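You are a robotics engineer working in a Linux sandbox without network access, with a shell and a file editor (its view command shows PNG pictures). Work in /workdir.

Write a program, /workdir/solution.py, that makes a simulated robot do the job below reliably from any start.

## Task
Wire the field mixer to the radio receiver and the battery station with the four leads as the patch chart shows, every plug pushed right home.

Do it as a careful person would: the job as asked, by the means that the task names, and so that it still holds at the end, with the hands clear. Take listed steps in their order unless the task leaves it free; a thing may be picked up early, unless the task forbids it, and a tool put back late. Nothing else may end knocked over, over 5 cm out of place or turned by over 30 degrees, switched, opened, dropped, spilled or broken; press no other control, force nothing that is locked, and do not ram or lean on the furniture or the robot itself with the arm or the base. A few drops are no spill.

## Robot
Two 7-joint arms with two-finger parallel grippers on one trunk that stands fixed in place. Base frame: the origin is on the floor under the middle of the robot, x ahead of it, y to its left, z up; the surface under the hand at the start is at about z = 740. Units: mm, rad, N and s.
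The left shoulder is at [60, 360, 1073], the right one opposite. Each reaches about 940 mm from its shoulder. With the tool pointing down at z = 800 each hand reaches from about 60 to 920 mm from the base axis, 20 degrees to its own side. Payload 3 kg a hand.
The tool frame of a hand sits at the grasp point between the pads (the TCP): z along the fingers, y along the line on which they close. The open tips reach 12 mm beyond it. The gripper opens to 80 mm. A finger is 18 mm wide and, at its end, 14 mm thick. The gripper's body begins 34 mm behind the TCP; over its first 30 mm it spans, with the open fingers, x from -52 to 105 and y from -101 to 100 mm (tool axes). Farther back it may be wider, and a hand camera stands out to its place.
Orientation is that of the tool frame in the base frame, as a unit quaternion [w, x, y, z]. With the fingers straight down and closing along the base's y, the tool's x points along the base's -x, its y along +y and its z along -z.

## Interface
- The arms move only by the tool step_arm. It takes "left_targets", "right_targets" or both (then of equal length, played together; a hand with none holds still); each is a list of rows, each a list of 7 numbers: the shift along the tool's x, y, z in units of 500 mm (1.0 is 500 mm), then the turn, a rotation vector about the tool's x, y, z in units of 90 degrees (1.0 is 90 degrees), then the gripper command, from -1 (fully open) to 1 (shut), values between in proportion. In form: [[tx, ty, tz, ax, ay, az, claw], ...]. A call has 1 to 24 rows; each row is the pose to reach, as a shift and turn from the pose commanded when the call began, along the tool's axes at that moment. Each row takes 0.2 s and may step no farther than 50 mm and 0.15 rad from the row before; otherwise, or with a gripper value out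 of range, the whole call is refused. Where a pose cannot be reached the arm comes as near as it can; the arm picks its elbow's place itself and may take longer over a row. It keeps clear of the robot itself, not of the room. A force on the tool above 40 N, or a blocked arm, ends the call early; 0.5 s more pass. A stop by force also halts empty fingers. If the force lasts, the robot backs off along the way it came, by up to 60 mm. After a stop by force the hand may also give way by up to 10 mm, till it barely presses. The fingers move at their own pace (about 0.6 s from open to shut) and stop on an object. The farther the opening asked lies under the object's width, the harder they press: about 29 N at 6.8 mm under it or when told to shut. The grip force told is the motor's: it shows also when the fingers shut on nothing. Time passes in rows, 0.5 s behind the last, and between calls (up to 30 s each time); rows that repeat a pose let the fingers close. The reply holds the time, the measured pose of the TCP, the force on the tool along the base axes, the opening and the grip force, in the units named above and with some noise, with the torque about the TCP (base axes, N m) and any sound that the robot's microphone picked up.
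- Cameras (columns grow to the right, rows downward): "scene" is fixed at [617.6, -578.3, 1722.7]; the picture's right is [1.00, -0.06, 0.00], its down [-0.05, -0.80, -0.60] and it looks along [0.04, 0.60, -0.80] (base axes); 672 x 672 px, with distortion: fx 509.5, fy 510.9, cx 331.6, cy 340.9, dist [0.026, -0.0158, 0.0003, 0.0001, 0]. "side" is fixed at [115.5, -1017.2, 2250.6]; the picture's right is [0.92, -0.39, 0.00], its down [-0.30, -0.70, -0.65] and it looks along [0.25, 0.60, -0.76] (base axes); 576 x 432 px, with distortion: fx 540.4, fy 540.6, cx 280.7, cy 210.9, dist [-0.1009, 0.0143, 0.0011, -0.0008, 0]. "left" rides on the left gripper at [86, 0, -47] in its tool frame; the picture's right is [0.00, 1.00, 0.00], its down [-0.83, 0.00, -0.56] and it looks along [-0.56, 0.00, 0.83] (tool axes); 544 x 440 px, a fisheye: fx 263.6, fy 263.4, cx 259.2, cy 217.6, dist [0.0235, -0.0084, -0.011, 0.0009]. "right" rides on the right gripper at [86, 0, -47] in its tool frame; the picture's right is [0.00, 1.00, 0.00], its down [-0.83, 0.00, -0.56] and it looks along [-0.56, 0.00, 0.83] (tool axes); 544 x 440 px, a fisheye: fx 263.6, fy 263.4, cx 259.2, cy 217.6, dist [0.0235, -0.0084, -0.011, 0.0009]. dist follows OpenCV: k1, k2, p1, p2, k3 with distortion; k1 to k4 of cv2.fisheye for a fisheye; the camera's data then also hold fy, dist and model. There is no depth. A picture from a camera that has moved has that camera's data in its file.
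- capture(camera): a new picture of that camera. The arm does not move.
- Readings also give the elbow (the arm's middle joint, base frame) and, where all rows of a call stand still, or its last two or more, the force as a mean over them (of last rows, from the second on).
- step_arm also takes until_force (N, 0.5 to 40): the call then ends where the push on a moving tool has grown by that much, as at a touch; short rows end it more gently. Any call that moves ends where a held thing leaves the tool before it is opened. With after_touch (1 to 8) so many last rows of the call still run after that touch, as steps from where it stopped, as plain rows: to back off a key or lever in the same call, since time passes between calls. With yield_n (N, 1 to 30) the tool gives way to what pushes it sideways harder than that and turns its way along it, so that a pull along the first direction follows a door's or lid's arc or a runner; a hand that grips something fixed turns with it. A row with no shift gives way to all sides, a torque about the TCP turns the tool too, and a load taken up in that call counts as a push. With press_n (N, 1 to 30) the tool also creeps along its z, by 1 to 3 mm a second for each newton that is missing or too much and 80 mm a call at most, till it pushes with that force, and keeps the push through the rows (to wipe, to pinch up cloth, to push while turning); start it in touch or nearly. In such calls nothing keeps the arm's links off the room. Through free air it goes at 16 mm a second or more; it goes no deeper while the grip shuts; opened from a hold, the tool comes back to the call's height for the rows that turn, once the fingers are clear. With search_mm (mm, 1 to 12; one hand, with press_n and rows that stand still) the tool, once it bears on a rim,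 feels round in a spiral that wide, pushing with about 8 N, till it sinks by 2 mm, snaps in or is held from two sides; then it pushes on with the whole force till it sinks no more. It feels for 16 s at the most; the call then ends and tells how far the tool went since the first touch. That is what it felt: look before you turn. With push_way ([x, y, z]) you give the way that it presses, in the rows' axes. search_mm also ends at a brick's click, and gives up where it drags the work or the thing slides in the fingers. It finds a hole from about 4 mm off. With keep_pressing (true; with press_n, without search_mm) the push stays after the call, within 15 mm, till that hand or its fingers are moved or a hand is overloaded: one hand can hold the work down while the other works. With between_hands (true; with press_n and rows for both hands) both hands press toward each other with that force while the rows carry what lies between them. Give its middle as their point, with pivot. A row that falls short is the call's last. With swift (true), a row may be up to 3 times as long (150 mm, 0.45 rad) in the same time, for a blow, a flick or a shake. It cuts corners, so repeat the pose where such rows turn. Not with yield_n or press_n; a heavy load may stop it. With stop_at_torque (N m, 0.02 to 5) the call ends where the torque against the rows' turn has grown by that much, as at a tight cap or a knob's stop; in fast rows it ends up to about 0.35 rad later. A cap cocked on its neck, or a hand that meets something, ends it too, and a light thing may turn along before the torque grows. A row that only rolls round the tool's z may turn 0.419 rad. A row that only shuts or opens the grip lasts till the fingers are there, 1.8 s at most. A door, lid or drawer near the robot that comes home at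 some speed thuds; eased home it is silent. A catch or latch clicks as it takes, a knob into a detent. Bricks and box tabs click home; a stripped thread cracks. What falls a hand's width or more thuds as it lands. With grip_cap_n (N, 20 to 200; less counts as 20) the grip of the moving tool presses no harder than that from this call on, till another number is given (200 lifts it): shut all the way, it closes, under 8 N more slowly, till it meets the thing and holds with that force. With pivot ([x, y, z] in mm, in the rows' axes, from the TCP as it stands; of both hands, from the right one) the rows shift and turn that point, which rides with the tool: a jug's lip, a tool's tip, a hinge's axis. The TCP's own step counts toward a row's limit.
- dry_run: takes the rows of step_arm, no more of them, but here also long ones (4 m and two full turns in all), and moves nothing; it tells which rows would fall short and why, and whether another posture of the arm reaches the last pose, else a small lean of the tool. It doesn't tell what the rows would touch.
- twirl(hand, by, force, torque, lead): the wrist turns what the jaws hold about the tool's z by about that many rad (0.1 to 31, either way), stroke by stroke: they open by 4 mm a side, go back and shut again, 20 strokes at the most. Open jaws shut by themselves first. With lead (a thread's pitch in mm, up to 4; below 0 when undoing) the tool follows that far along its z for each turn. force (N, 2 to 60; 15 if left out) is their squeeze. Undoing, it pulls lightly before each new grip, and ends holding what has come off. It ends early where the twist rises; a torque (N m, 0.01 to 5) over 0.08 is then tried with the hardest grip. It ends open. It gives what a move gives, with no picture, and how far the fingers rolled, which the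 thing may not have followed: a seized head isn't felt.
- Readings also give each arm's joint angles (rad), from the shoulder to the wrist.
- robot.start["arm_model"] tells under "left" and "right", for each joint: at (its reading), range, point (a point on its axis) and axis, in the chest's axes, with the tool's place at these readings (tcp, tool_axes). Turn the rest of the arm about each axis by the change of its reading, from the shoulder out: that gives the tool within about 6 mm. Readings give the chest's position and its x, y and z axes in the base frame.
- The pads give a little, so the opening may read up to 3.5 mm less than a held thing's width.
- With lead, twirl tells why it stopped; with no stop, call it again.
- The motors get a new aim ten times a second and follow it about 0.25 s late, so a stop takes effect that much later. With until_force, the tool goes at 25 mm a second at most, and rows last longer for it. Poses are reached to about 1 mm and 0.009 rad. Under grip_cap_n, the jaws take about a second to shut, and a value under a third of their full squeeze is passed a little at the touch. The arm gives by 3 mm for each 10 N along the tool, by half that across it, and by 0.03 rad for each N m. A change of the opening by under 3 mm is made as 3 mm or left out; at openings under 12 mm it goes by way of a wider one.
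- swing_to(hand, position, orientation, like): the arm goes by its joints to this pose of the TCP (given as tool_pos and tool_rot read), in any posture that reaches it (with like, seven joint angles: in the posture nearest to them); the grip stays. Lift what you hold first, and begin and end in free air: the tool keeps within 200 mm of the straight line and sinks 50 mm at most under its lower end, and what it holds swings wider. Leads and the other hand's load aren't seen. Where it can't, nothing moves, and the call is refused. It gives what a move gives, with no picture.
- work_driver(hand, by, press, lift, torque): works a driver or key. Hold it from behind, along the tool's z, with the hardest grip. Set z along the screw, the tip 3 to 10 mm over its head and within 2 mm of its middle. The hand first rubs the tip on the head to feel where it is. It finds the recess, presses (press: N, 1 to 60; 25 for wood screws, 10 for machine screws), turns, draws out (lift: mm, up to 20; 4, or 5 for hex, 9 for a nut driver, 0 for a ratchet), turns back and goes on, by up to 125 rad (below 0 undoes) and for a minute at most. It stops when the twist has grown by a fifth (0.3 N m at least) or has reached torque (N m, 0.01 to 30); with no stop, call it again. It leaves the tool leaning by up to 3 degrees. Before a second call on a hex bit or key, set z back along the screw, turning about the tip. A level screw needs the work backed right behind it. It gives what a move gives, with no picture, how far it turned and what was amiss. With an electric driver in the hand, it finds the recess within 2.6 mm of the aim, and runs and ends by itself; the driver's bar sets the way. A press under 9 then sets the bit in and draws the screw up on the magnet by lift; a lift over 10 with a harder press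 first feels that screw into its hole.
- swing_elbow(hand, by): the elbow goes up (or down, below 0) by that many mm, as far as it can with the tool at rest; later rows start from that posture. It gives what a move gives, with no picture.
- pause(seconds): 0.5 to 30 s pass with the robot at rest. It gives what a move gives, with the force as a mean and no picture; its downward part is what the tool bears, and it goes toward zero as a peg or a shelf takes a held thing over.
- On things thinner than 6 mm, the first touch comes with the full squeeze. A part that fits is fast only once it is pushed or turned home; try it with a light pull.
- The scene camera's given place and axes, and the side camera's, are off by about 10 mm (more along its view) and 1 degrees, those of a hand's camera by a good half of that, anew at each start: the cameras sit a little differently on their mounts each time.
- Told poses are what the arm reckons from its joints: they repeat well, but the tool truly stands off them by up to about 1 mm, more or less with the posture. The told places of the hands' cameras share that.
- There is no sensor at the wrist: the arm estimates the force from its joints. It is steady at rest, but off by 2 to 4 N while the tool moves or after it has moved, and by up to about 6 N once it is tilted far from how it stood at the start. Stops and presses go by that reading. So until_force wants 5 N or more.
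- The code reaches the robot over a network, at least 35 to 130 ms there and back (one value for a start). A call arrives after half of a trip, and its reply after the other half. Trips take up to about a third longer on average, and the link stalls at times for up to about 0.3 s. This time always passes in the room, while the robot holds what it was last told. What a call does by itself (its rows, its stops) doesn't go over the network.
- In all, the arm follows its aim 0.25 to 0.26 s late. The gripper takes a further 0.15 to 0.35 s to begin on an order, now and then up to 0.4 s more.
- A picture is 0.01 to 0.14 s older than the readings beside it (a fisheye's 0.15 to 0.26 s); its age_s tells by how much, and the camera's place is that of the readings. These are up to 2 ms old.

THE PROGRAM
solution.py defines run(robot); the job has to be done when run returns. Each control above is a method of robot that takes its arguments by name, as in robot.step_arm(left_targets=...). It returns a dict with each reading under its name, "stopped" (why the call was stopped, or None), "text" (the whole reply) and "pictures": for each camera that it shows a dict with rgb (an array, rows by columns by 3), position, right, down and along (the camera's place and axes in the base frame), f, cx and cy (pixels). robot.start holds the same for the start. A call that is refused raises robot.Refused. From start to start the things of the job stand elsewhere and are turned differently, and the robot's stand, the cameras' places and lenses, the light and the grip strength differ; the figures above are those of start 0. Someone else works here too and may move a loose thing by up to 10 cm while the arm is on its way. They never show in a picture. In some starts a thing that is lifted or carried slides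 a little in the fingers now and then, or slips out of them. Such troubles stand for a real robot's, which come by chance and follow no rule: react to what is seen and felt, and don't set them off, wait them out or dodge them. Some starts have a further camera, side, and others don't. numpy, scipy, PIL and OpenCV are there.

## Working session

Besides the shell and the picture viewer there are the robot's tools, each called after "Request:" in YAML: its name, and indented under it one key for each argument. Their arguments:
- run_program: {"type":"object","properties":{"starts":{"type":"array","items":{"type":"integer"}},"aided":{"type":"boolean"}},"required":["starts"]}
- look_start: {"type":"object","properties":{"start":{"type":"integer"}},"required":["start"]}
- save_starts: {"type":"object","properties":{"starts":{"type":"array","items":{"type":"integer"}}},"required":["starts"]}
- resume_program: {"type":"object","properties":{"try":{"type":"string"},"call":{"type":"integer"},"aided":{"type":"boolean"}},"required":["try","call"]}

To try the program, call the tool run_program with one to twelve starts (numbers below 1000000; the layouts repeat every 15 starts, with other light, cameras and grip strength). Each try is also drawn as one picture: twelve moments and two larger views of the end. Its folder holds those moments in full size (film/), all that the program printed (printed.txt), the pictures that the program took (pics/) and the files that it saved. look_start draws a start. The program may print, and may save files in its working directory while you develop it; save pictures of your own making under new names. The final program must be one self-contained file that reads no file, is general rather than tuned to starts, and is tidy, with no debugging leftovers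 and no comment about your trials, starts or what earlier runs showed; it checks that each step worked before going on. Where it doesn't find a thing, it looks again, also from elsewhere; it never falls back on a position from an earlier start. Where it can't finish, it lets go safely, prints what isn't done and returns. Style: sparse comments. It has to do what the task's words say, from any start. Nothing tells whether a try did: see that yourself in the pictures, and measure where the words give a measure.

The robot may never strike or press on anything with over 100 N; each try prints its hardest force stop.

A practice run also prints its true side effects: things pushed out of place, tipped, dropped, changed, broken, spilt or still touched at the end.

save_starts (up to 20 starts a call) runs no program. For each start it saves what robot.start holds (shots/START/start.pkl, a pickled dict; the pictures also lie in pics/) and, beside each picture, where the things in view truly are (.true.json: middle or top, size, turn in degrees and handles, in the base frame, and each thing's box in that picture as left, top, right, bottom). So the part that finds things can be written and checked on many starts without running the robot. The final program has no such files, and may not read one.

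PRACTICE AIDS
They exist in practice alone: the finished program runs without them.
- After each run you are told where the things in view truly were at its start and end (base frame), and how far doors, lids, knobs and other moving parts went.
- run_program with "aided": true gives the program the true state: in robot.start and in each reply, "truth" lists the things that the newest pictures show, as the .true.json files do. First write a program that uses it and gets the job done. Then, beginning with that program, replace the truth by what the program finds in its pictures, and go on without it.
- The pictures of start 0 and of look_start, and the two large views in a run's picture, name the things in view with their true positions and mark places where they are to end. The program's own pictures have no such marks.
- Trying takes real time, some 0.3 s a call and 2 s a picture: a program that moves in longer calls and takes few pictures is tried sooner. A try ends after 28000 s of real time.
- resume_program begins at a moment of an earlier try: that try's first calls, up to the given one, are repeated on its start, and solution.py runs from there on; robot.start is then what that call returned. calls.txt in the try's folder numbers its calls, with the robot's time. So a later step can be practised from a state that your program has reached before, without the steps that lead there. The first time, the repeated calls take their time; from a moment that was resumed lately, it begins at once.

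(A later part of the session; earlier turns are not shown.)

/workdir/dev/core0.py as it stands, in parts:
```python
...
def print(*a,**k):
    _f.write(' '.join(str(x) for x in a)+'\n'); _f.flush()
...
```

```bash
cd /workdir/dev; cat p/40_plugs.py p/50_job.py; cat t_full.py build.py u.py
```

```text
class Plug:
    """A plug, placed by the front of its barrel, its heading and how steeply it points up."""

    def __init__(self, colour, place):
        self.colour, self.kind, self.place = colour, KINDS[colour], np.array(place, float)

    @property
    def heading(self):
        return self.place[3]

    @property
    def axes(self):
        return Rotation.from_euler("ZY", [self.place[3], -self.place[4]], degrees=True).as_matrix()

    def point(self, along):
        return self.place[:3] + self.axes[:, 0] * along

    def carried(self, start, end):
        """The plug after the hand that holds it has gone from one pose to another."""
        turn = attitude(end) @ attitude(start).T
        axis = turn @ self.axes[:, 0]
        return Plug(self.colour, [*(end[:3] + turn @ (self.place[:3] - start[:3])),
                                  heading_of(axis), np.degrees(np.arcsin(axis[2]))])


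def spot_plugs(view, colour, surface):
    """Plugs of that colour lying in view; surface gives the height of what lies under a point."""
    kind, (eye, axes) = KINDS[colour], view.frame()
    grid = np.arange(-380.0, 380.0, 2.0)
    level = surface(None) + kind.radius
    floor = np.stack(np.broadcast_arrays(eye[0] + grid[:, None], eye[1] + grid[None], level), -1)
    rays = (floor - eye) / np.linalg.norm(floor - eye, axis=2, keepdims=True)
    ahead = rays @ axes[:, 2]
    clear = (ahead > 0.62) & (rays[..., 2] < -0.5) & (rays @ axes[:, 1] < 0.36 * ahead)
    amount, light = (cv2.GaussianBlur(image, (0, 0), 0.6) for image in (view.amount(colour), view.rgb.max(2)))
    above = view.sample(amount, floor)
    blobs = (cv2.GaussianBlur(above, (0, 0), 2.5) - cv2.GaussianBlur(above, (0, 0), 7)) * clear
    peaks = np.argwhere((blobs == ndimage.maximum_filter(blobs, 7)) & (blobs > 0.04))

    along, across = np.meshgrid(np.arange(-44.0, 33.0), np.arange(-20.0, 21.0), indexing="ij")
    s, t = along[8:-8, 7:-7], np.abs(across[8:-8, 7:-7])
    barrel, boot = (np.abs(s) < BARREL / 2 + 0.5) & (t < kind.radius + 0.5), (np.abs(s + 20.5) < 3) & (t < 2)
    template = cv2.GaussianBlur(np.float32(barrel + 0.7 * ((s < -25) & (t < 2.5))), (0, 0), 1.2)
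    found = []
    for i, j in peaks[np.argsort(-blobs[tuple(peaks.T)])][:20]:
        best = 0.0, floor[i, j], 0.0
        for turns in (np.arange(0, 360, 12), np.arange(-8, 9, 2)):
            _, centre, base = best
            for heading in base + turns:
                points = centre + along[..., None] * way(heading) + across[..., None] * way(heading + 90)
                patch = view.sample(amount, points)
                _, match, _, (b, a) = cv2.minMaxLoc(cv2.matchTemplate(patch, template, cv2.TM_CCOEFF_NORMED))
                window = np.s_[a:a + s.shape[0], b:b + s.shape[1]]
                bright = view.sample(light, points[window])
                dark = np.clip(1.35 - bright[boot].mean() / (np.median(bright[barrel]) + 0.02), 0.5, 1.1)
                pure = np.clip(np.median(patch[window][barrel]) / (0.3 * np.median(bright[barrel]) + 0.02), 0, 1)
                if match * dark ** 0.5 * pure > best[0]:
                    best = match * dark ** 0.5 * pure, points[a + 36, b + 13], heading
        score, centre, heading = best
        centre = eye + (centre - eye) * (surface(centre) + kind.radius - eye[2]) / (level - eye[2])
        found.append((score, Plug(colour, [*(centre + way(heading) * BARREL / 2), wrap(heading), 0])))
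    kept = []
    for score, plug in sorted(found, key=lambda f: -f[0]):
        plug.score = score  #DBG
        if score > 0.8 and all(np.linalg.norm(plug.point(-15) - k.point(-15)) > 11 for k in kept):
            kept.append(plug)
    return kept


def outline(plug, eye):
    """Points on the edge of the barrel's colour as the eye sees it, and steps off it, in the plug's axes."""
    radius, sight = plug.kind.radius, (eye - plug.place[:3]) @ plug.axes
    facing = np.degrees(np.arctan2(sight[2], sight[1]))
    points, steps = [], []

    def arc(along, size, angles, spread, forward):
        for angle in angles:
            spoke = np.roll(way(facing + angle), 1)
            points.append(spoke * size + [along, 0, 0])
            steps.append(spoke * spread + [forward, 0, 0])

    for along in np.linspace(3 - BARREL, -3, 7):
        arc(along, radius, (-85, 85), 1, 0)
    for along, outward, stem in ((0, 1, plug.kind.pin_radius), (-BARREL, -1, BOOT_RADIUS)):
        if (sight[0] - along) * outward > 0.15 * np.linalg.norm(sight):
            arc(along, stem, (-50, -25, 0, 25, 50), -1, 0)
            arc(along, radius - 0.3, (-125, -110, -95, 95, 110, 125), 1, 0.2 * outward)
        else:
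            arc(along - 0.3 * outward, radius - 0.3, np.linspace(-60, 60, 9), 0.5, outward)
    return np.array(points), np.array(steps)


def fit_plug(view, guess, slack, reaches=(3.5, 2.0, 1.4)):
    """Fits a plug to the colour's edges; returns it and the share of its edge that was found.

    Slack says how far the guess may be off: along, across and up, then in heading and pitch.
    """
    eye, amount = view.frame()[0], cv2.GaussianBlur(view.amount(guess.colour), (0, 0), 0.5)

    def placed(x):
        change = x * slack
        plug = Plug(guess.colour, guess.place + [*guess.axes @ change[:3], *change[3:]])
        plug.place[:3] += (plug.axes - guess.axes)[:, 0] * BARREL / 2
        return plug

    def pixels(x, points):
        plug = placed(x)
        return view.project(plug.place[:3] + points @ plug.axes.T)

    x = np.zeros(5)
    for reach in reaches:
        points, steps = outline(placed(x), eye)
        edge = pixels(x, points)
        normals = pixels(x, points + 0.2 * steps) - edge
        normals /= np.linalg.norm(normals, axis=1, keepdims=True)
        span = np.linspace(-1, 1, 41) * max(2.5, reach * view.picture["f"] / np.linalg.norm(guess.point(-15) - eye))
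        lines = (edge[:, None] + normals[:, None] * span[:, None]).astype(np.float32)
        fall = np.maximum(-np.diff(cv2.remap(amount, lines, None, cv2.INTER_CUBIC)), 0)
        span = (span[1:] + span[:-1]) / 2
        fall *= np.abs(span - span[fall.argmax(1), None]) < 2.5
        weight = np.clip(fall.sum(1) / (0.6 * np.median(fall.sum(1)) + 0.02), 0, 1) ** 2
        fall = np.maximum(fall - 0.4 * fall.max(1, keepdims=True), 0)
        shift = fall @ span / (fall.sum(1) + 1e-9)
        slopes = np.array([((pixels(x + 0.01 * unit, points) - edge) * normals).sum(1) / 0.01 for unit in np.eye(5)]).T
        step, left = np.zeros(5), np.zeros(len(shift))
        for _ in range(8):
            trust = weight / (1 + (left / (0.35 * reach)) ** 2) / 0.6 ** 2
            step = np.linalg.solve(slopes.T * trust @ slopes + np.eye(5), slopes.T @ (trust * shift) - x)
            left = shift - slopes @ step
        x = x + step
    plug = placed(x); plug.dbg = edge + normals * shift[:, None], pixels(x, points), weight  #DBG
    return plug, np.mean((np.abs(left) < 1.0) & (weight > 0.25))  #DBG
    return placed(x), np.mean((np.abs(left) < 1.0) & (weight > 0.25))


class Job:
    def __init__(self, robot):
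        self.left, self.right = Arm(robot, "left"), Arm(robot, "right")
        self.devices, self.wiring, self.plugged = {}, None, {}

    @property
    def mixer(self):
        return self.devices["mixer"]

    @property
    def table(self):
        return self.mixer.place[2] - SOCKET_HEIGHT

    def surface(self, point):
        if point is None:
            return self.table
        left, out = self.mixer.local(point)
        return self.table + BOARD_THICKNESS * (abs(left) < 400 and -110 < out < 181)

    def spot(self, left, out, height):
        return self.mixer.point(left, out, height - SOCKET_HEIGHT)

    def travel(self, arm, pose, **options):
        """Goes up, across and down to the pose."""
        height = max(TRAVEL_HEIGHT, min(arm.pose[2], pose[2]))
        way_points = [arm.within_reach(pose_at([*p[:2], max(p[2], height)], *p[3:])) for p in (arm.pose, pose)]
        arm.go(*way_points, pose, **options)

    def take_turn(self, arm):
        """Parks the other arm out of the way."""
        other = self.right if arm is self.left else self.left
        parked = pose_at([400, 620 if other is self.left else -480, 1050], 0)
        if np.linalg.norm(other.pose[:3] - parked[:3]) > 20:
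            self.travel(other, parked)

    def survey(self):
        left, right = self.left, self.right
        self.take_turn(left)
        left.width = 0
        self.travel(left, pose_at([500, 250, 960], 0, 20), settle=2)
        spots = ring_spots(left.look("panel"), TABLE + SOCKET_HEIGHT)
        mixer = Device("mixer", [700, 250, TABLE + SOCKET_HEIGHT, 0])
        spots = mixer.match(spots, 500)
        self.devices = {"mixer": mixer}
        for name in ("receiver", "station"):
            self.devices[name] = Device(name, [*mixer.point(DEVICE_OFFSETS[name]), mixer.heading])
            spots = self.devices[name].match(spots, 130)
        calibrate(left, list(self.devices.values()), 100)
        left.width = 0
        left.go(pose_at(mixer.point(0, 100, 200), mixer.heading, 20), pose_at(mixer.point(0, -20, 230), mixer.heading, 36), settle=2)
        self.wiring = read_chart(left.look("chart"), mixer)
        log(self.wiring)  #DBG
        left.go(pose_at(mixer.point(0, 100, 230), mixer.heading))
        self.take_turn(right)
        station = self.devices["station"]
        self.travel(right, pose_at(station.point(0, 150, 150), station.heading))
        calibrate(right, [station, Device("mixer", mixer.place)], 20)

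    def loose_plugs(self, view, colour):
        found = []
        for plug in spot_plugs(view, colour, self.surface):
            left, out = self.mixer.local(plug.point(-15))
            if out > 50 or abs(left) > 370:
                found.append(plug)
        log("plugs", colour, [(p.place[:4].round(), round(p.score, 2)) for p in found])  #DBG
        return found

    def find(self, arm, colour, poses):
        arm.width = 0
        for pose in poses:
            self.travel(arm, pose, settle=1)
            plugs = self.loose_plugs(arm.look("find " + colour), colour)
            if plugs:
                return plugs
        raise Setback(f"no loose {colour} plug is in sight")

    def grasp_pose(self, arm, plug):
        point = plug.point(-GRIP_BACK - 1)
        return pose_at([*point[:2], self.surface(point) + 13.2], arm.nearest_heading(point, plug.heading), LEAN)

    def pick(self, arm, plug):
        arm.width = 2 * plug.kind.radius + 14
        grasp = self.grasp_pose(arm, plug)
        above = grasp + [*(way(grasp[3]) * 25 + UP * 62), 0, -LEAN, 0]
        self.travel(arm, arm.within_reach(above, 5), settle=3)
        view = arm.look("above")
        seen = self.loose_plugs(view, plug.colour)
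        if not seen:
            raise Setback(f"the {plug.colour} plug is no longer there")
        nearest = min(seen, key=lambda p: np.linalg.norm(p.point(-15) - plug.point(-15)))
        if np.linalg.norm(nearest.point(-15) - plug.point(-15)) > 20 or abs(wrap(nearest.heading - plug.heading)) > 30:
            raise Setback(f"the {plug.colour} plug has moved")
        plug, share = fit_plug(view, nearest, np.array([5, 5, 0.01, 10, 0.01]))
        grasp = self.grasp_pose(arm, plug)
        log("grasp", plug.place, share, grasp, arm.spare_reach(grasp))  #DBG
        arm.go(grasp + [0, 0, 22, 0, 0, 0], settle=1)
        arm.go(grasp + [0, 0, 6, 0, 0, 0], step=8)
        arm.move(grasp - [0, 0, 4, 0, 0, 0], step=1.5, until_force=5)
        log("touch", arm.pose[2] - grasp[2], arm.stopped)  #DBG
        arm.move(arm.pose + [0, 0, 0.6, 0, 0, 0])
        arm.grip(0)
        held = plug.carried(arm.pose, IN_HAND)
        held.place[[1, 3, 4]] = 0
        arm.held = held
        log("held0", held.place, arm.opening)  #DBG
        self.check_hold(arm, arm.look("gripped"))  #DBG
        arm.go(arm.within_reach(arm.pose + [0, 0, 45, 0, 0, 0], 0), step=15, settle=2)
        self.check_hold(arm, arm.look("lifted"))

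    def check_hold(self, arm, view):
        if arm.opening < 2 * arm.held.kind.radius - 4:
            raise Setback(f"the {arm.held.colour} plug is not in the fingers")
        plug, share = fit_plug(view, arm.held.carried(IN_HAND, arm.pose), np.array([3, 1, 2, 2, 5]))
        arm.held = plug.carried(arm.pose, IN_HAND)
        log("held", arm.held.place, share, arm.opening, [(t["centre"] - plug.point((plug.kind.pin - 40) / 2), t["tilt"]) for t in truth(plug.colour + " plug") if np.linalg.norm(t["centre"] - plug.point(0)) < 30])  #DBG

    def spread(self, arm, end):
        """Lifts the lead clear and lays its other plug on the table before the mixer."""
        left, _ = self.mixer.local(self.socket(end))
        heading, table = self.mixer.heading, self.table
        top = arm.within_reach(pose_at([*arm.pose[:2], table + 500], arm.pose[3], LEAN), 25)
        arm.go(top, step=35, eased=True)
        outside(arm, "hang")  #DBG
        if arm is self.left:
            route = ((left - 270, 245, 500), (left - 270, 245, 465), (left - 120, 245, 300), (left, 130, 115))
        else:
            route = ((left + 170, 285, 500), (left + 170, 285, 445), (left + 150, 130, 290), (left, 130, 115))
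        poses = [pose_at(self.spot(*point), heading, LEAN) for point in route]
        arm.go(poses[0], step=30, eased=True, settle=6)
        outside(arm, "over"); log(truth(arm.held.colour + " plug"), arm.pose)  #DBG
        arm.go(*poses[1:], step=20, settle=3)
        outside(arm, "laid"); log(truth(arm.held.colour + " plug"), arm.pose)  #DBG

    def socket(self, end, out=0.0, up=0.0):
        return self.devices[end[0]].point(SOCKETS[end[0]][end[1]], out, up)

    def insert(self, arm, end):
        device, kind = self.devices[end[0]], arm.held.kind
        offset = SOCKETS[end[0]][end[1]]
        sightings = []
        for out, up in ((105, 55), (64, -10)):
            arm.go(arm.pose_for(self.socket(end, out, up), device.heading), step=25, settle=3)
            view = arm.look("aim")
            sightings += device.sightings(view, 14)
            device.refit(sightings)
            log("dev", device.place, [u for v, u, _ in sightings if v is view])  #DBG
            self.check_hold(arm, view)
        pixel = find_ring(view, self.socket(end), way(device.heading + 90), 4)
        hole = self.socket(end) if pixel is None else device.on_face(view, pixel)
        log("hole", hole, hole - self.socket(end), pixel)  #DBG
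        inward = way(device.heading)

        def at(depth, twist=0.0):
            return arm.pose_for(hole + inward * (depth - kind.pin), device.heading, twist)

        def depth():
            return (arm.held.carried(IN_HAND, arm.pose).place[:3] - hole) @ inward + kind.pin

        arm.go(at(-6), step=20, settle=2)
        arm.go(at(-3), settle=2)
        log("pre", (arm.pose - at(-3))[:3], arm.force)  #DBG
        arm.move(at(min(8, kind.pin - 4)), step=1.2, until_force=5)
        log("entered", depth(), arm.stopped, arm.force)  #DBG
        if depth() < 2.5:
            arm.look("rim")
            arm.move(arm.pose, arm.pose, press_n=6, search_mm=4, push_way=(attitude(arm.pose).T @ inward).tolist())
            log("search", depth(), arm.text[-200:])  #DBG
        front = arm.held.carried(IN_HAND, arm.pose).place[:3]
        hole = front + inward * ((hole - front) @ inward)
        start = depth()
        arm.aim = arm.pose
        for goal in np.arange(start + 2, kind.pin + 9, 2.0):
            swing = 12 if goal < kind.pin - 2 else 6
            if kind.pin < 20:
                swing = 0
            rows = [at(goal - 2 + 2 * (k + 1) / 12, swing * np.sin(np.pi * (k + 1) / 3) / 0.866 * 0.7) for k in range(12)]
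            arm.play(rows + rows[-1:] * 2)
            log("push", goal, depth(), arm.force @ inward, "snap" in arm.text, arm.stopped)  #DBG
            if "snap" in arm.text or arm.stopped:
                break
        arm.play([at(goal + 2)] * 3)
        log("end", depth(), arm.force @ inward)  #DBG
        arm.look("home")
        arm.play([at(depth() - 1)] * 2)
        arm.grip(2 * kind.radius + 10)
        colour, arm.held = arm.held.colour, None
        arm.go(arm.pose + [*(UP * 30 - inward * 5), 0, 0, 0], step=15)
        arm.go(pose_at(self.socket(end, 35, 75), device.heading, 18), settle=3)
        arm.look("check")
        log(truth(colour + " plug"), self.socket(end))  #DBG
        self.plugged[end] = colour

    def wire(self, colour):
        far, near = sorted(self.wiring[colour], key=lambda end: end[0] == "mixer")
        arm = self.left if far[0] == "receiver" else self.right
        self.take_turn(arm)
        side = pose_at([520, 720, 1000], 0, -5) if arm is self.left else pose_at([690, -310, 1000], 0, -5)
        plugs = self.find(arm, colour, [side])
        self.pick(arm, max(plugs, key=lambda p: arm.spare_reach(self.grasp_pose(arm, p))))
        self.spread(arm, far)
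        self.insert(arm, far)
        arm = self.left
        self.take_turn(arm)
        left, _ = self.mixer.local(self.socket(near))
        plugs = self.find(arm, colour, [pose_at(self.spot(left, 290, 240), self.mixer.heading, -5)])
        self.pick(arm, plugs[0])
        arm.go(pose_at([*arm.pose[:2], self.table + 130], *arm.pose[3:]), pose_at(self.spot(left, 150, 130), self.mixer.heading, LEAN), step=25)
        self.insert(arm, near)


def run(robot):
    job=Job(robot); job.survey()
    for c in ('white','blue','red','yellow'):
        log('=====',c)
        try: job.wire(c)
        except Setback as e:
            log('SETBACK',e)
            for a in (job.left,job.right): a.grip(30); a.move(a.pose+[0,0,60,0,0,0])
        outside(job.left,'done')
import sys,glob,re
# build.py [tail.py]  -> solution.py (debug build); build.py final -> clean build
parts=sorted(glob.glob('/workdir/dev/p/*.py'))
if sys.argv[1:]==['final']:
    s=''.join(open(p).read() for p in parts if '00_dbg' not in p)
    s=''.join(l for l in s.splitlines(True) if not l.rstrip().endswith('#DBG'))
    s=re.sub(r'\.look\([^()]*\)','.look()',s).replace('def look(self, tag=""):','def look(self):')
    open('/workdir/solution.py','w').write(s.rstrip()+'\n')
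else:
    s=''.join(open(p).read() for p in parts)
    open('/workdir/dev/lib.py','w').write(s)
    for t in sys.argv[1:]: s+='\n'+open(t).read()
    open('/workdir/solution.py','w').write(s)
compile(s,'solution.py','exec')
import pickle,glob,cv2,numpy as np,sys
sys.path.insert(0,'/workdir/dev')
import lib
from lib import *
lib.log=lambda *a:print('#',*[(f'{x:.2f}' if isinstance(x,(float,np.floating)) else x) for x in a])
def load(run):
    a=str(run).split(':'); d=glob.glob(f'/workdir/runs/{int(a[0]):03d}_start{a[1] if a[1:] else "*"}')[0]; out=[]
    with open(d+'/log.pk','rb') as f:
        while True:
            try: out.append(pickle.load(f))
            except EOFError: break
    return out
def V(e,mount=None,white=None): return View(e['pic'],e['mount'] if mount is None else mount,e.get('white',1.) if white is None else white,e['pose'])
def T(e,name): return [t for t in e['truth'] or [] if t['name']==name]
def sheet(ims,cols,path='/workdir/dev/a.png',labels=None):
    h=max(i.shape[0] for i in ims); w=max(i.shape[1] for i in ims); out=[]
    for k,i in enumerate(ims):
        i=np.clip(i,0,255).astype(np.uint8)
        if i.ndim==2: i=np.dstack([i]*3)
        o=np.zeros((h,w,3),np.uint8); o[:i.shape[0],:i.shape[1]]=i
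        if labels: cv2.putText(o,str(labels[k]),(4,16),0,.55,(0,255,0),1,cv2.LINE_AA)
        out.append(o)
    while len(out)%cols: out.append(out[0]*0)
    cv2.imwrite(path,np.vstack([np.hstack(out[k:k+cols]) for k in range(0,len(out),cols)])[:,:,::-1])
def pic(e,sc=1):
    im=e['pic']['rgb']
    if e['cam'] in('left','right'): im=im[::-1,::-1]
    k=sc*544/im.shape[1] if e['cam'] in('left','right') else sc*440/im.shape[0]
    return cv2.resize(im,None,fx=k,fy=k,interpolation=cv2.INTER_AREA if k<1 else cv2.INTER_CUBIC)
if __name__=='__main__':
    L=load(sys.argv[1]); sc=float(sys.argv[2]); cols=int(sys.argv[3]); ids=[]
    for a in sys.argv[4:]:
        if a.isdigit(): ids.append(int(a))
        elif '-' in a and a[0].isdigit(): ids+=range(int(a.split('-')[0]),min(len(L),int(a.split('-')[1])+1))
        else: ids+=[i for i,e in enumerate(L) if e['tag'].startswith(a)]
    sheet([pic(L[i],sc) for i in ids],cols,labels=[f"{i} {L[i]['tag']}" for i in ids])
```

```bash
cd /workdir; ls runs; ls runs/011_start19; grep -n '^#' runs/011_start19/dbg.txt | cut -c1-230 | head -230
```

```text
002_start0
003_start0
004_start0
005_start0
006_start0
007_start0
008_start0
009_start0
010_start16
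010_start18
010_start20
010_start24
010_start27
010_start29
011_start19
calls.txt
dbg.txt
film
film.png
log.pk
pics
printed.txt
solution.py
5:# pic 0 panel left
7:# pic 1 cal left
9:# pic 2 cal left
11:# pic 3 cal left
13:# pic 4 cal left
15:# pic 5 cal left
17:# pic 6 cal left
19:# pic 7 cal left
21:# pic 8 cal left
22:# cal left [35, 9, 1] [-4.13  4.57  2.92] [-0.55 -0.57 -0.  ] [718.56 203.36 790.84   0.78 715.04 464.41 790.9    1.55 711.21 -33.76 796.53  -0.19] 0.12 0.45
24:# pic 9 chart left
25:# {'red': [('receiver', 'A'), ('mixer', 'IN 1')], 'blue': [('receiver', 'B'), ('mixer', 'IN 3')], 'yellow': [('mixer', 'TC'), ('station', 'TC')], 'white': [('mixer', 'DC'), ('station', 'DC')]}
30:# pic 10 cal right
32:# pic 11 cal right
34:# pic 12 cal right
36:# pic 13 cal right
38:# pic 14 cal right
40:# pic 15 cal right
42:# pic 16 cal right
44:# pic 17 cal right
45:# cal right [14, 25] [-2.73  3.08  5.41] [-0.9   0.3  -0.25] [721.55 -46.11 791.58   0.84 717.32 203.46 792.07   0.75] 0.11 3.46
46:# ===== white
48:# pic 18 find white right
49:# plugs white [(array([ 641., -271.,  746.,   92.]), np.float32(1.01)), (array([ 683., -269.,  746.,   92.]), np.float32(1.01))]
51:# pic 19 above right
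52:# plugs white [(array([ 682., -268.,  746.,   92.]), np.float32(1.0)), (array([ 640., -270.,  746.,   92.]), np.float32(0.99))]
53:# grasp [ 640.16 -271.23  745.84   92.37    0.  ] 0.76 [ 641.07 -293.21  753.04   92.37    8.      0.  ] 210.26
57:# touch 0.76 stopped in row 7 (right hand): the force on the tool changed by as much as was asked; the commanded pose now lies on the row's line, as far along as the tool got
60:# held0 [21.85  0.   -8.    0.    0.  ] 10.60
61:# pic 20 gripped right
62:# held [21.72  0.11 -7.09 -0.68  1.68] 0.91 10.60 [(array([ 0.1 , -0.62, -0.28]), 90)]
64:# pic 21 lifted right
65:# held [20.81  0.38 -7.02 -0.42  1.57] 0.68 10.60 [(array([ 0.96,  0.2 , -0.68]), 90)]
67:# pic 22 hang scene
70:# pic 23 over scene
71:# [{'name': 'white plug', 'centre': [441.0, 84.0, 1231.0], 'size': [12.0, 12.0, 50.0], 'yaw': 132.0, 'tilt': 89, 'foot_top_z': [1225.0, 1237.0]}, {'name': 'white plug', 'centre': [361.0, 91.0, 843.0], 'size': [12.0, 12.0, 50.0]
74:# pic 24 laid scene
75:# [{'name': 'white plug', 'centre': [598.0, -85.0, 848.0], 'size': [12.0, 12.0, 50.0], 'yaw': 162.0, 'tilt': 90, 'foot_top_z': [842.0, 854.0]}, {'name': 'white plug', 'centre': [299.0, 69.0, 746.0], 'size': [12.0, 12.0, 50.0], 
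77:# pic 25 aim right
78:# dev [721.55 -46.11 791.58   0.84] []
79:# held [20.84  0.05 -7.06 -0.01  1.61] 0.76 10.60 [(array([ 0.38, -0.48, -0.05]), 88)]
81:# pic 26 aim right
82:# dev [721.56 -46.06 791.58   0.84] [np.float64(-35.0)]
83:# held [21.8   0.26 -7.41 -0.25  1.64] 0.74 10.60 [(array([-0.36, -0.09,  0.03]), 88)]
84:# hole [722.07 -81.05 791.58] [-0.  0.  0.] [261.24 391.26]
87:# pre [-0.3  -0.59 -0.4 ] [ 0.6  1.  -2.2]
89:# entered 1.49 stopped in row 6 (right hand): the force on the tool changed by as much as was asked; the commanded pose now lies on the row's line, as far along as the tool got [ 0.9  2.2 -1.2]
90:# pic 27 rim right
92:# search 7.57 0, 1073.2]
96:# push 9.57 7.51 -7.11 False None
98:# push 11.57 7.61 -13.21 False None
100:# push 13.57 8.59 -18.83 False None
102:# push 15.57 9.59 -18.72 False None
104:# push 17.57 11.49 -18.75 False None
106:# end 14.88 -15.43
107:# pic 28 home right
112:# pic 29 check right
113:# [{'name': 'white plug', 'centre': [710.0, -85.0, 791.0], 'size': [12.0, 12.0, 50.0], 'yaw': 119.0, 'tilt': 90, 'foot_top_z': [785.0, 797.0]}, {'name': 'white plug', 'centre': [318.0, 48.0, 746.0], 'size': [12.0, 12.0, 50.0],
116:# pic 30 find white left
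117:# plugs white [(array([304.,  53., 746., 158.]), np.float32(0.99))]
120:# pic 31 above left
121:# plugs white [(array([303.,  55., 746., 158.]), np.float32(0.98))]
122:# grasp [305.57  54.24 745.84 157.67  -0.  ] 1.00 [ 325.92   45.88  753.04 -202.33    8.      0.  ] 353.81
126:# touch 0.56 stopped in row 6 (left hand): the force on the tool changed by as much as was asked; the commanded pose now lies on the row's line, as far along as the tool got
129:# held0 [21.93  0.   -8.94  0.    0.  ] 10.60
130:# pic 32 gripped left
131:# held [ 26.15  -0.5  -10.16   0.27   2.65] 0.82 10.60 [(array([ 2.31, -1.55,  2.07]), 90)]
133:# pic 33 lifted left
134:# held [ 27.5   -0.46 -10.47   0.24   3.24] 0.85 10.40 [(array([ 3.78, -1.92,  2.53]), 90)]
138:# pic 34 aim left
139:# dev [719.85 203.37 791.26   1.1 ] [np.float64(100.0), np.float64(60.0), np.float64(20.0)]
140:# held [ 30.6   -0.41 -10.71   0.1    3.46] 0.65 10.60 [(array([-8.33,  0.43,  2.5 ]), 87)]
142:# pic 35 aim left
143:# dev [718.87 203.28 791.66   0.85] [np.float64(100.0), np.float64(60.0), np.float64(20.0), np.float64(-100.0)]
144:# held [ 30.9   -0.19 -11.14  -0.09   3.76] 0.65 10.60 [(array([-9.09,  0.14,  2.95]), 87)]
145:# hole [720.36 103.38 791.6 ] [-0.    0.09 -0.07] [267.56 388.43]
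148:# pre [0.05 0.02 0.56] [-1.  -0.9 -0.4]
150:# entered 6.42 None [ 0.  -0.5  1.1]
152:# push 8.42 8.62 -0.19 False None
154:# push 10.42 10.07 -2.69 False None
156:# push 12.42 11.17 -3.99 False None
158:# push 14.42 12.64 -6.58 False None
160:# push 16.42 13.32 -10.78 False None
162:# push 18.42 14.51 -11.67 False None
164:# end 17.10 -11.11
165:# pic 36 home left
170:# pic 37 check left
171:# [{'name': 'white plug', 'centre': [710.0, -85.0, 791.0], 'size': [12.0, 12.0, 50.0], 'yaw': 109.0, 'tilt': 90, 'foot_top_z': [785.0, 797.0]}, {'name': 'white plug', 'centre': [703.0, 102.0, 793.0], 'size': [12.0, 12.0, 50.0]
172:# pic 38 done scene
173:# ===== blue
175:# pic 39 find blue left
176:# plugs blue [(array([479., 567., 748., -86.]), np.float32(1.0)), (array([436., 565., 748., -88.]), np.float32(0.99))]
178:# pic 40 above left
179:# plugs blue [(array([479., 567., 748., -86.]), np.float32(1.0)), (array([436., 565., 748., -88.]), np.float32(0.99))]
180:# grasp [437.35 567.39 747.66 -85.92  -0.  ] 0.82 [435.79 589.33 753.86 -85.92   8.     0.  ] 337.01
184:# touch 0.34 stopped in row 6 (left hand): the force on the tool changed by as much as was asked; the commanded pose now lies on the row's line, as far along as the tool got
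187:# held0 [22.45  0.   -6.55  0.    0.  ] 12.60
188:# pic 41 gripped left
189:# held [24.55  0.4  -7.62 -0.35  1.07] 0.82 12.60 [(array([-0.75,  0.68,  0.51]), 90)]
191:# pic 42 lifted left
192:# held [27.39  0.6  -8.5  -0.76  1.74] 0.88 12.60 [(array([-0.89,  3.8 ,  1.94]), 90)]
194:# pic 43 hang scene
197:# pic 44 over scene
198:# [{'name': 'blue plug', 'centre': [493.0, 156.0, 1234.0], 'size': [14.0, 14.0, 70.0], 'yaw': -93.0, 'tilt': 90, 'foot_top_z': [1227.0, 1241.0]}, {'name': 'blue plug', 'centre': [438.0, 122.0, 828.0], 'size': [14.0, 14.0, 70.0
201:# pic 45 laid scene
202:# [{'name': 'blue plug', 'centre': [604.0, 425.0, 848.0], 'size': [14.0, 14.0, 70.0], 'yaw': -93.0, 'tilt': 90, 'foot_top_z': [841.0, 855.0]}, {'name': 'blue plug', 'centre': [408.0, 165.0, 747.0], 'size': [14.0, 14.0, 70.0], 
204:# pic 46 aim left
205:# dev [715.04 464.41 790.9    1.55] []
206:# held [26.97 -0.53 -7.96  0.25  2.07] 0.91 12.60 [(array([-4.59,  0.05,  1.57]), 88)]
208:# pic 47 aim left
209:# dev [715.14 463.4  790.9    1.56] [np.float64(-35.0)]
210:# held [26.65 -0.55 -7.67 -0.05  2.12] 0.76 12.60 [(array([-3.85, -0.12,  0.27]), 88)]
211:# hole [716.09 428.41 790.9 ] [ 0. -0.  0.] [265.42 390.77]
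214:# pre [ 0.25 -0.02  0.04] [-0.6 -0.4  1. ]
216:# entered 7.35 None [0.5 1.2 0.2]
218:# push 9.35 10.25 0.52 False None
220:# push 11.35 11.86 -0.82 False None
222:# push 13.35 13.26 -3.32 False None
224:# push 15.35 14.65 -3.84 False None
226:# push 17.35 17.60 0.58 False None
228:# push 19.35 19.78 -0.32 False None
230:# push 21.35 20.73 -3.95 False None
232:# push 23.35 22.15 -6.79 False None
234:# push 25.35 23.55 -6.95 False None
236:# push 27.35 26.42 -2.58 False None
238:# push 29.35 28.85 -3.47 False None
240:# push 31.35 30.93 -1.96 False None
242:# push 33.35 32.75 -4.99 False None
244:# push 35.35 35.07 -2.62 True None
246:# end 35.07 -9.75
247:# pic 48 home left
252:# pic 49 check left
253:# [{'name': 'blue plug', 'centre': [710.0, 428.0, 791.0], 'size': [14.0, 14.0, 70.0], 'yaw': 2.0, 'tilt': 90, 'foot_top_z': [784.0, 798.0]}, {'name': 'blue plug', 'centre': [419.0, 163.0, 747.0], 'size': [14.0, 14.0, 70.0], 'y
255:# pic 50 find blue left
256:# plugs blue [(array([ 419.,  157.,  748., -104.]), np.float32(0.99))]
258:# pic 51 above left
259:# plugs blue [(array([ 418.,  157.,  748., -104.]), np.float32(0.99))]
260:# grasp [ 418.82  159.17  747.66 -103.87   -0.  ] 0.74 [ 424.09  180.53  753.86 -103.87    8.      0.  ] 385.47
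264:# touch 0.24 stopped in row 6 (left hand): the force on the tool changed by as much as was asked; the commanded pose now lies on the row's line, as far along as the tool got
267:# held0 [21.62  0.   -6.58  0.    0.  ] 12.60
268:# pic 52 gripped left
269:# held [23.35  0.22 -7.58  0.31  0.89] 0.85 12.60 [(array([-1.05,  0.77,  0.42]), 90)]
271:# pic 53 lifted left
272:# held [25.66  0.67 -8.17 -0.14  1.81] 0.91 12.60 [(array([-0.7 ,  3.53,  1.4 ]), 90)]
275:# pic 54 aim left
276:# dev [720.86 202.14 791.69   0.98] [np.float64(-60.0)]
277:# held [25.15 -0.5  -7.14  0.11  2.07] 0.82 12.60 [(array([-3.42, -0.18,  0.25]), 88)]
279:# pic 55 aim left
280:# dev [720.86 201.89 791.41   1.59] [np.float64(20.0)]
281:# held [24.12 -0.47 -6.72 -0.1   1.8 ] 0.76 12.60 [(array([-1.97,  0.09, -0.45]), 88)]
282:# hole [720.3  221.87 791.4 ] [ 0.   -0.02 -0.01] [267.51 389.64]
285:# pre [ 0.19  0.38 -0.67] [ 0.4  0.2 -0.1]
287:# entered 8.03 None [-0.6  0.8  0.9]
289:# push 10.03 9.87 0.14 False None
291:# push 12.03 11.48 -0.24 False None
293:# push 14.03 13.55 -4.28 False None
295:# push 16.03 16.20 0.75 False None
297:# push 18.03 18.37 0.32 False None
299:# push 20.03 19.17 -1.07 False None
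301:# push 22.03 20.65 -3.22 False None
303:# push 24.03 21.96 -6.13 False None
305:# push 26.03 24.55 -4.76 False None
307:# push 28.03 26.96 -3.70 False None
309:# push 30.03 28.95 -2.99 False None
311:# push 32.03 31.06 -3.88 False None
313:# push 34.03 32.96 -4.11 True None
315:# end 33.26 -9.66
316:# pic 56 home left
321:# pic 57 check left
322:# [{'name': 'blue plug', 'centre': [710.0, 428.0, 791.0], 'size': [14.0, 14.0, 70.0], 'yaw': 115.0, 'tilt': 90, 'foot_top_z': [784.0, 798.0]}, {'name': 'blue plug', 'centre': [715.0, 222.0, 791.0], 'size': [14.0, 14.0, 70.0], 
323:# pic 58 done scene
324:# ===== red
326:# pic 59 find red left
327:# plugs red [(array([691., 692., 747., -84.]), np.float32(1.0)), (array([732., 694., 747., -86.]), np.float32(0.99))]
329:# pic 60 above left
330:# plugs red [(array([689., 691., 747., -86.]), np.float32(1.01)), (array([731., 694., 747., -86.]), np.float32(1.0))]
331:# grasp [689.17 693.09 747.41 -86.21   0.  ] 0.94 [687.72 715.04 753.61 -86.21   8.     0.  ] 63.59
335:# touch 0.19 stopped in row 7 (left hand): the force on the tool changed by as much as was asked; the commanded pose now lies on the row's line, as far along as the tool got
338:# held0 [22.34  0.   -6.44  0.    0.  ] 12.60
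339:# pic 61 gripped left
340:# held [24.71  0.64 -6.92 -0.17  2.43] 0.76 12.60 [(array([-0.86,  2.23,  0.29]), 91)]
342:# pic 62 lifted left
343:# held [24.55  0.6  -6.98  0.08  2.42] 0.85 12.60 [(array([-0.98,  1.48,  0.26]), 91)]
345:# pic 63 hang scene
348:# pic 64 over scene
349:# [{'name': 'red plug', 'centre': [494.0, 222.0, 1235.0], 'size': [14.0, 14.0, 70.0], 'yaw': -114.0, 'tilt': 90, 'foot_top_z': [1228.0, 1242.0]}, {'name': 'red plug', 'centre': [429.0, 216.0, 828.0], 'size': [14.0, 14.0, 70.0]
352:# pic 65 laid scene
353:# [{'name': 'red plug', 'centre': [601.0, 495.0, 848.0], 'size': [14.0, 14.0, 70.0], 'yaw': -124.0, 'tilt': 90, 'foot_top_z': [841.0, 855.0]}, {'name': 'red plug', 'centre': [337.0, 245.0, 747.0], 'size': [14.0, 14.0, 70.0], '
355:# pic 66 aim left
356:# dev [715.14 463.4  790.9    1.56] []
357:# held [25.02 -0.69 -6.91  0.03  2.56] 0.76 12.60 [(array([-3.54,  0.05,  0.62]), 88)]
359:# pic 67 aim left
360:# dev [715.93 462.7  790.92   1.53] [np.float64(35.0)]
361:# held [25.76 -0.33 -7.08  0.12  2.67] 0.82 12.60 [(array([-3.42, -0.68,  0.75]), 88)]
362:# hole [715.   497.69 790.93] [-0.    0.    0.01] [267.64 392.72]
365:# pre [ 0.8  -0.02  0.1 ] [-0.1 -0.2  1.9]
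367:# entered 7.84 None [-0.7  0.3  1.9]
369:# push 9.84 9.73 0.41 False None
371:# push 11.84 11.63 0.58 False None
373:# push 13.84 13.38 -1.01 False None
375:# push 15.84 15.78 0.37 False None
377:# push 17.84 17.56 0.70 False None
379:# push 19.84 19.55 -0.19 False None
381:# push 21.84 20.63 -4.12 False None
383:# push 23.84 22.00 -3.27 False None
385:# push 25.84 23.33 -7.50 False None
387:# push 27.84 27.22 -1.08 False None
389:# push 29.84 29.16 -4.18 False None
391:# push 31.84 31.24 -4.68 False None
393:# push 33.84 33.33 -4.06 True None
395:# end 33.93 -6.78
396:# pic 68 home left
401:# pic 69 check left
402:# [{'name': 'red plug', 'centre': [708.0, 497.0, 791.0], 'size': [14.0, 14.0, 70.0], 'yaw': 19.0, 'tilt': 90, 'foot_top_z': [784.0, 798.0]}, {'name': 'red plug', 'centre': [337.0, 267.0, 747.0], 'size': [14.0, 14.0, 70.0], 'ya
404:# pic 70 find red left
405:# plugs red [(array([ 333.,  263.,  747., -138.]), np.float32(1.03))]
408:# pic 71 above left
409:# plugs red [(array([ 333.,  263.,  747., -138.]), np.float32(1.01))]
410:# grasp [ 334.54  264.44  747.41 -137.02   -0.  ] 0.88 [ 350.64  279.44  753.61 -137.02    8.      0.  ] 465.31
414:# touch -0.01 stopped in row 7 (left hand): the force on the tool passed its limit at 40 N (the readings are from after the stop); the commanded pose is now the measured one
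417:# held0 [22.18  0.   -6.91  0.    0.  ] 12.60
418:# pic 72 gripped left
419:# held [24.08  0.6  -7.64 -0.17  1.27] 0.76 12.60 [(array([-0.04,  0.7 ,  0.42]), 90)]
421:# pic 73 lifted left
422:# held [25.52  0.55 -7.77 -0.03  1.8 ] 0.74 12.60 [(array([0.45, 1.53, 0.91]), 90)]
425:# pic 74 aim left
426:# dev [720.31 201.95 791.14   2.15] [np.float64(-20.0), np.float64(-60.0)]
427:# held [28.37 -0.81 -8.51 -0.28  2.53] 0.79 12.60 [(array([-4.98,  0.22,  1.  ]), 88)]
429:# pic 75 aim left
430:# dev [721.53 201.45 790.86   1.64] [np.float64(100.0), np.float64(-20.0), np.float64(-60.0)]
```

```bash
cd /workdir; head -5 runs/011_start19/calls.txt; wc -l runs/011_start19/calls.txt; cd dev; python u.py 11 0.6 5 done hang laid >/dev/null
```

```text
1 3.0 s step_arm
2 6.3 s step_arm
3 6.4 s capture
4 8.3 s step_arm
5 8.4 s capture
379 runs/011_start19/calls.txt
```

View /workdir/dev/a.png

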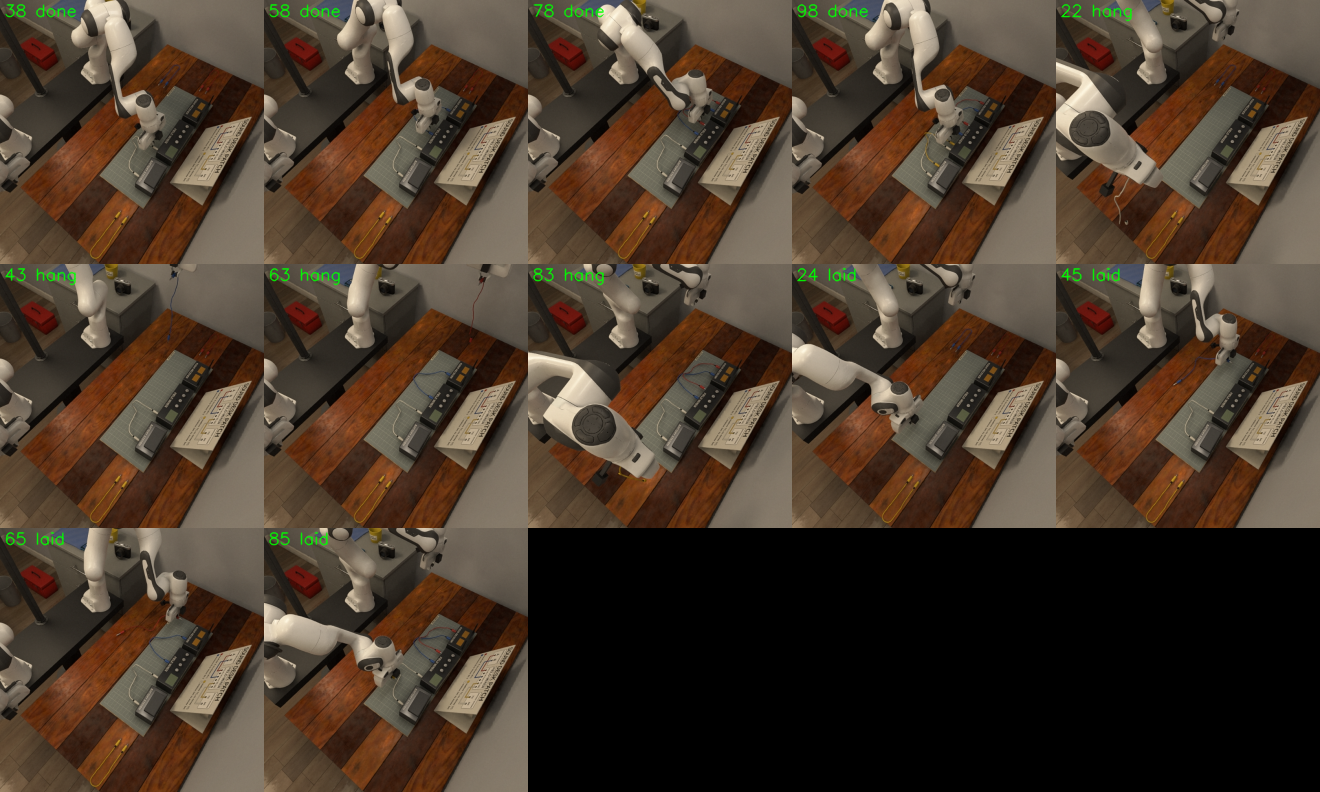

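```bash
cd /workdir/dev; cp a.png b.png; python u.py 11 0.9 4 19 20 21 26 28 29 40 41 42 47 48 49 >/dev/null
```

```text
(no output)
```

View /workdir/dev/a.png

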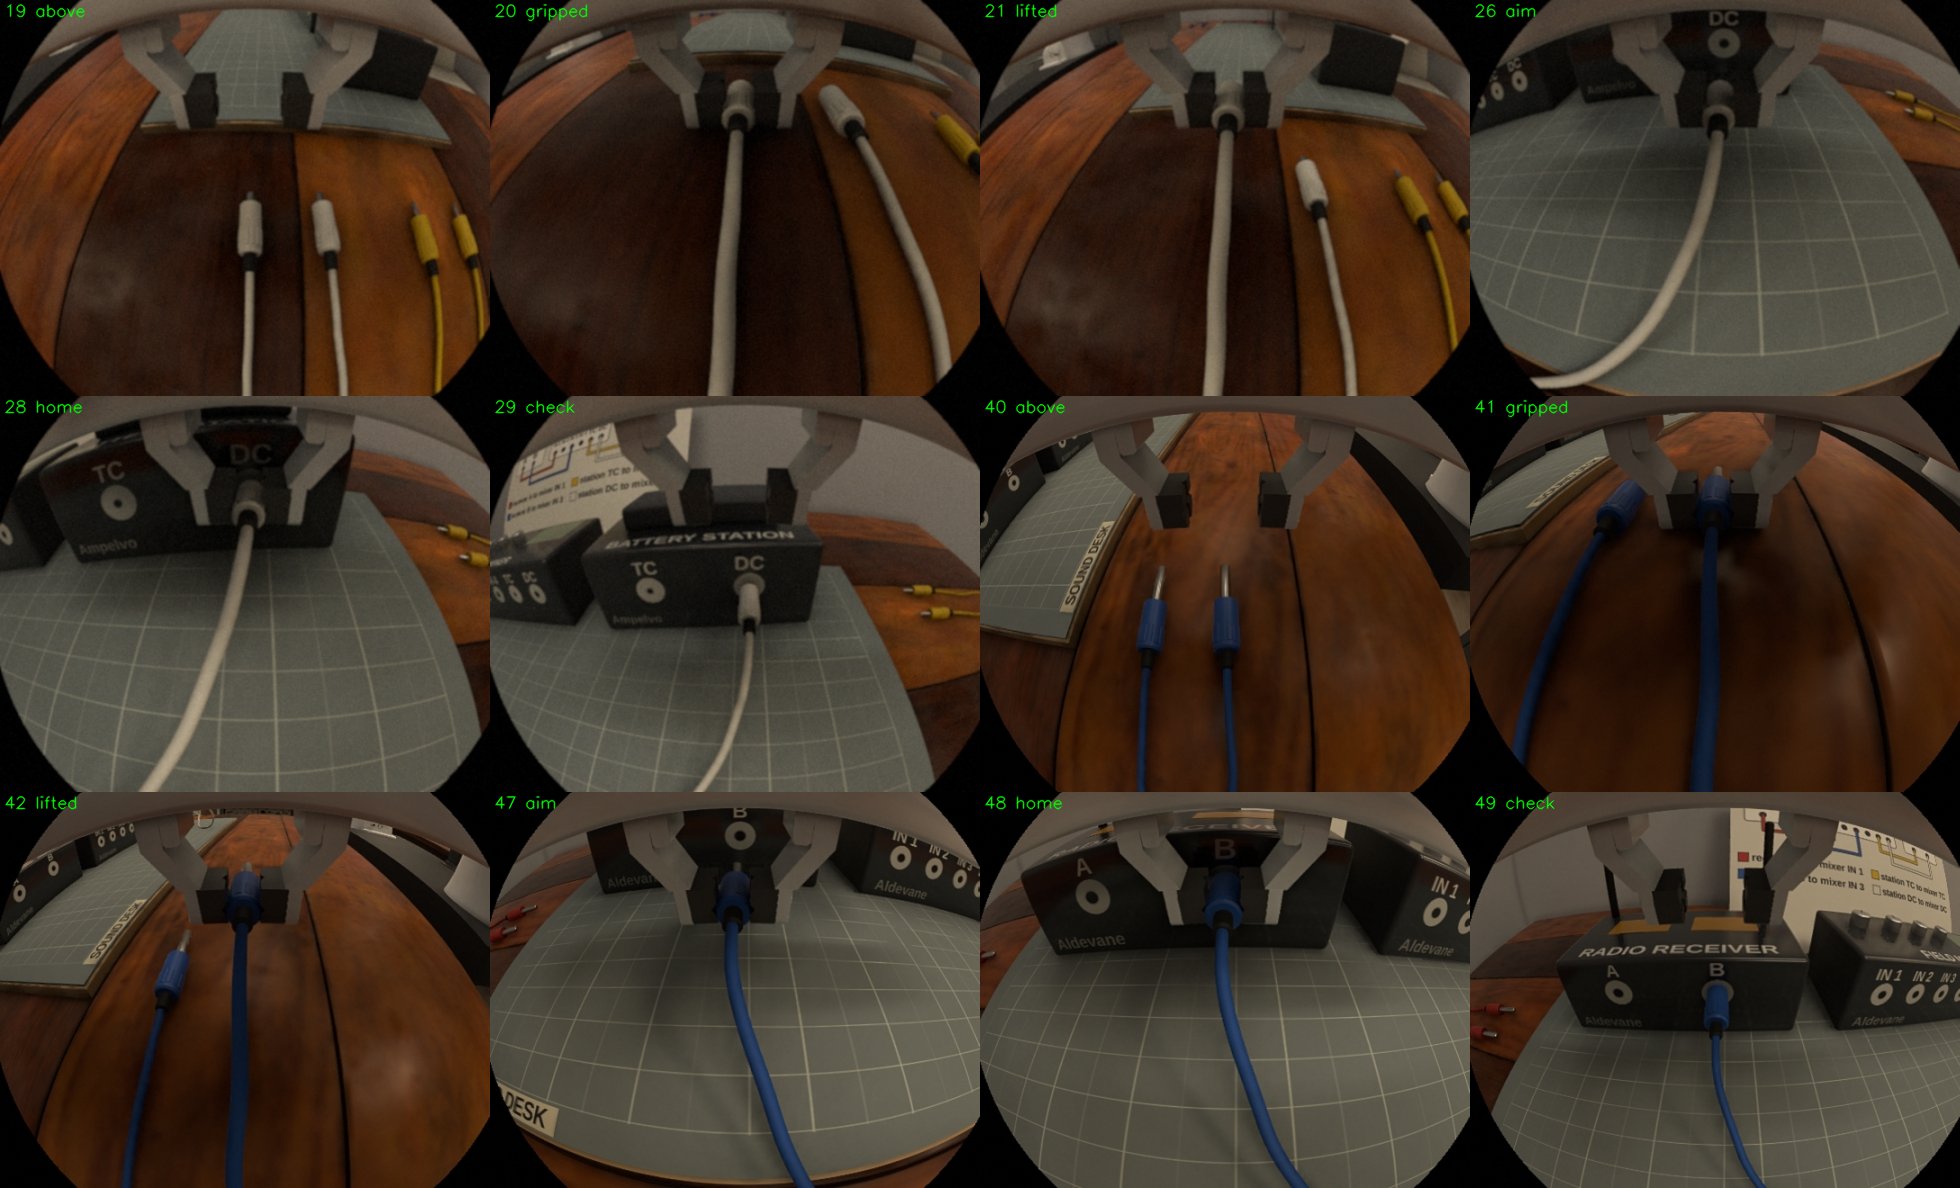

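```bash
cd /workdir; grep -n '^#' runs/011_start19/dbg.txt | cut -c1-150 | tail -n +231 | grep -v "held\|pic\|name" | tail -48; cd dev; python u.py 11 0.9 4 30 34 35 37 90 94 95 97 38 85 98 >/dev/null; python -c "import cv2;print(cv2.__version__)"
```

```text
447:# push 18.63 16.76 -4.64 False None
449:# push 20.63 20.09 -0.21 False None
451:# push 22.63 22.00 -0.61 False None
453:# push 24.63 23.26 -5.09 False None
455:# push 26.63 24.81 -4.40 False None
457:# push 28.63 26.72 -8.04 False None
459:# push 30.63 28.73 -6.80 False None
461:# push 32.63 30.34 -8.67 False None
463:# push 34.63 31.82 -8.84 False None
465:# push 36.63 34.12 -10.60 False None
467:# push 38.63 36.03 -10.10 False None
469:# end 37.42 -11.98
478:# ===== yellow
482:# plugs yellow [(array([ 752., -277.,  746.,   90.]), np.float32(1.01)), (array([ 796., -278.,  746.,   88.]), np.float32(0.98))]
485:# plugs yellow [(array([ 792., -276.,  746.,   90.]), np.float32(1.02)), (array([ 750., -276.,  746.,   90.]), np.float32(1.0))]
486:# grasp [ 750.07 -277.5   745.86   89.22    0.  ] 0.82 [ 749.77 -299.5   753.06   89.22    8.      0.  ] 105.87
490:# touch 0.94 stopped in row 6 (right hand): the force on the tool changed by as much as was asked; the commanded pose now lies on the row's line, 
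511:# dev [721.56 -46.06 791.58   0.84] []
515:# dev [726.42 -50.44 791.71   0.66] [np.float64(35.0)]
517:# hole [726.02 -15.44 791.72] [ 0.   -0.    0.01] [256.84 392.37]
520:# pre [ 0.02  0.28 -0.49] [ 0.3  2.  -1. ]
522:# entered 5.93 stopped in row 10 (right hand): the force on the tool changed by as much as was asked; the commanded pose now lies on the row's lin
524:# push 7.93 5.92 -5.46 False None
526:# push 9.93 8.42 -3.65 False None
528:# push 11.93 9.22 -9.17 False None
530:# push 13.93 9.51 -12.98 False None
532:# push 15.93 11.00 -15.67 False None
534:# push 17.93 12.61 -17.06 False None
536:# push 19.93 14.01 -15.05 False None
538:# push 21.93 15.81 -16.36 False None
540:# end 21.15 -9.11
551:# plugs yellow [(array([314., 115., 746., 164.]), np.float32(1.02))]
555:# plugs yellow [(array([313., 116., 746., 166.]), np.float32(1.01))]
556:# grasp [314.89 115.71 745.86 164.39  -0.  ] 0.91 [ 336.08  109.79  753.06 -195.61    8.      0.  ] 390.82
560:# touch 0.34 stopped in row 7 (left hand): the force on the tool changed by as much as was asked; the commanded pose now lies on the row's line, a
573:# dev [730.45 206.15 790.99   1.1 ] [np.float64(60.0)]
577:# dev [727.05 205.74 791.55  -1.31] [np.float64(60.0), np.float64(-60.0)]
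579:# hole [725.68 145.8  791.53] [ 0.    0.04 -0.02] [265.14 388.15]
582:# pre [-0.51 -0.31 -0.22] [-0.1 -0.9  0.9]
584:# entered 7.89 None [-1.1 -0.2  0.1]
586:# push 9.89 8.76 -4.21 False None
588:# push 11.89 11.57 -3.68 False None
590:# push 13.89 12.37 -6.79 False None
592:# push 15.89 14.77 -5.99 False None
594:# push 17.89 15.05 -11.92 False None
596:# push 19.89 15.23 -16.03 False None
598:# push 21.89 17.86 -13.80 False None
600:# end 19.16 -15.57
4.12.0
```

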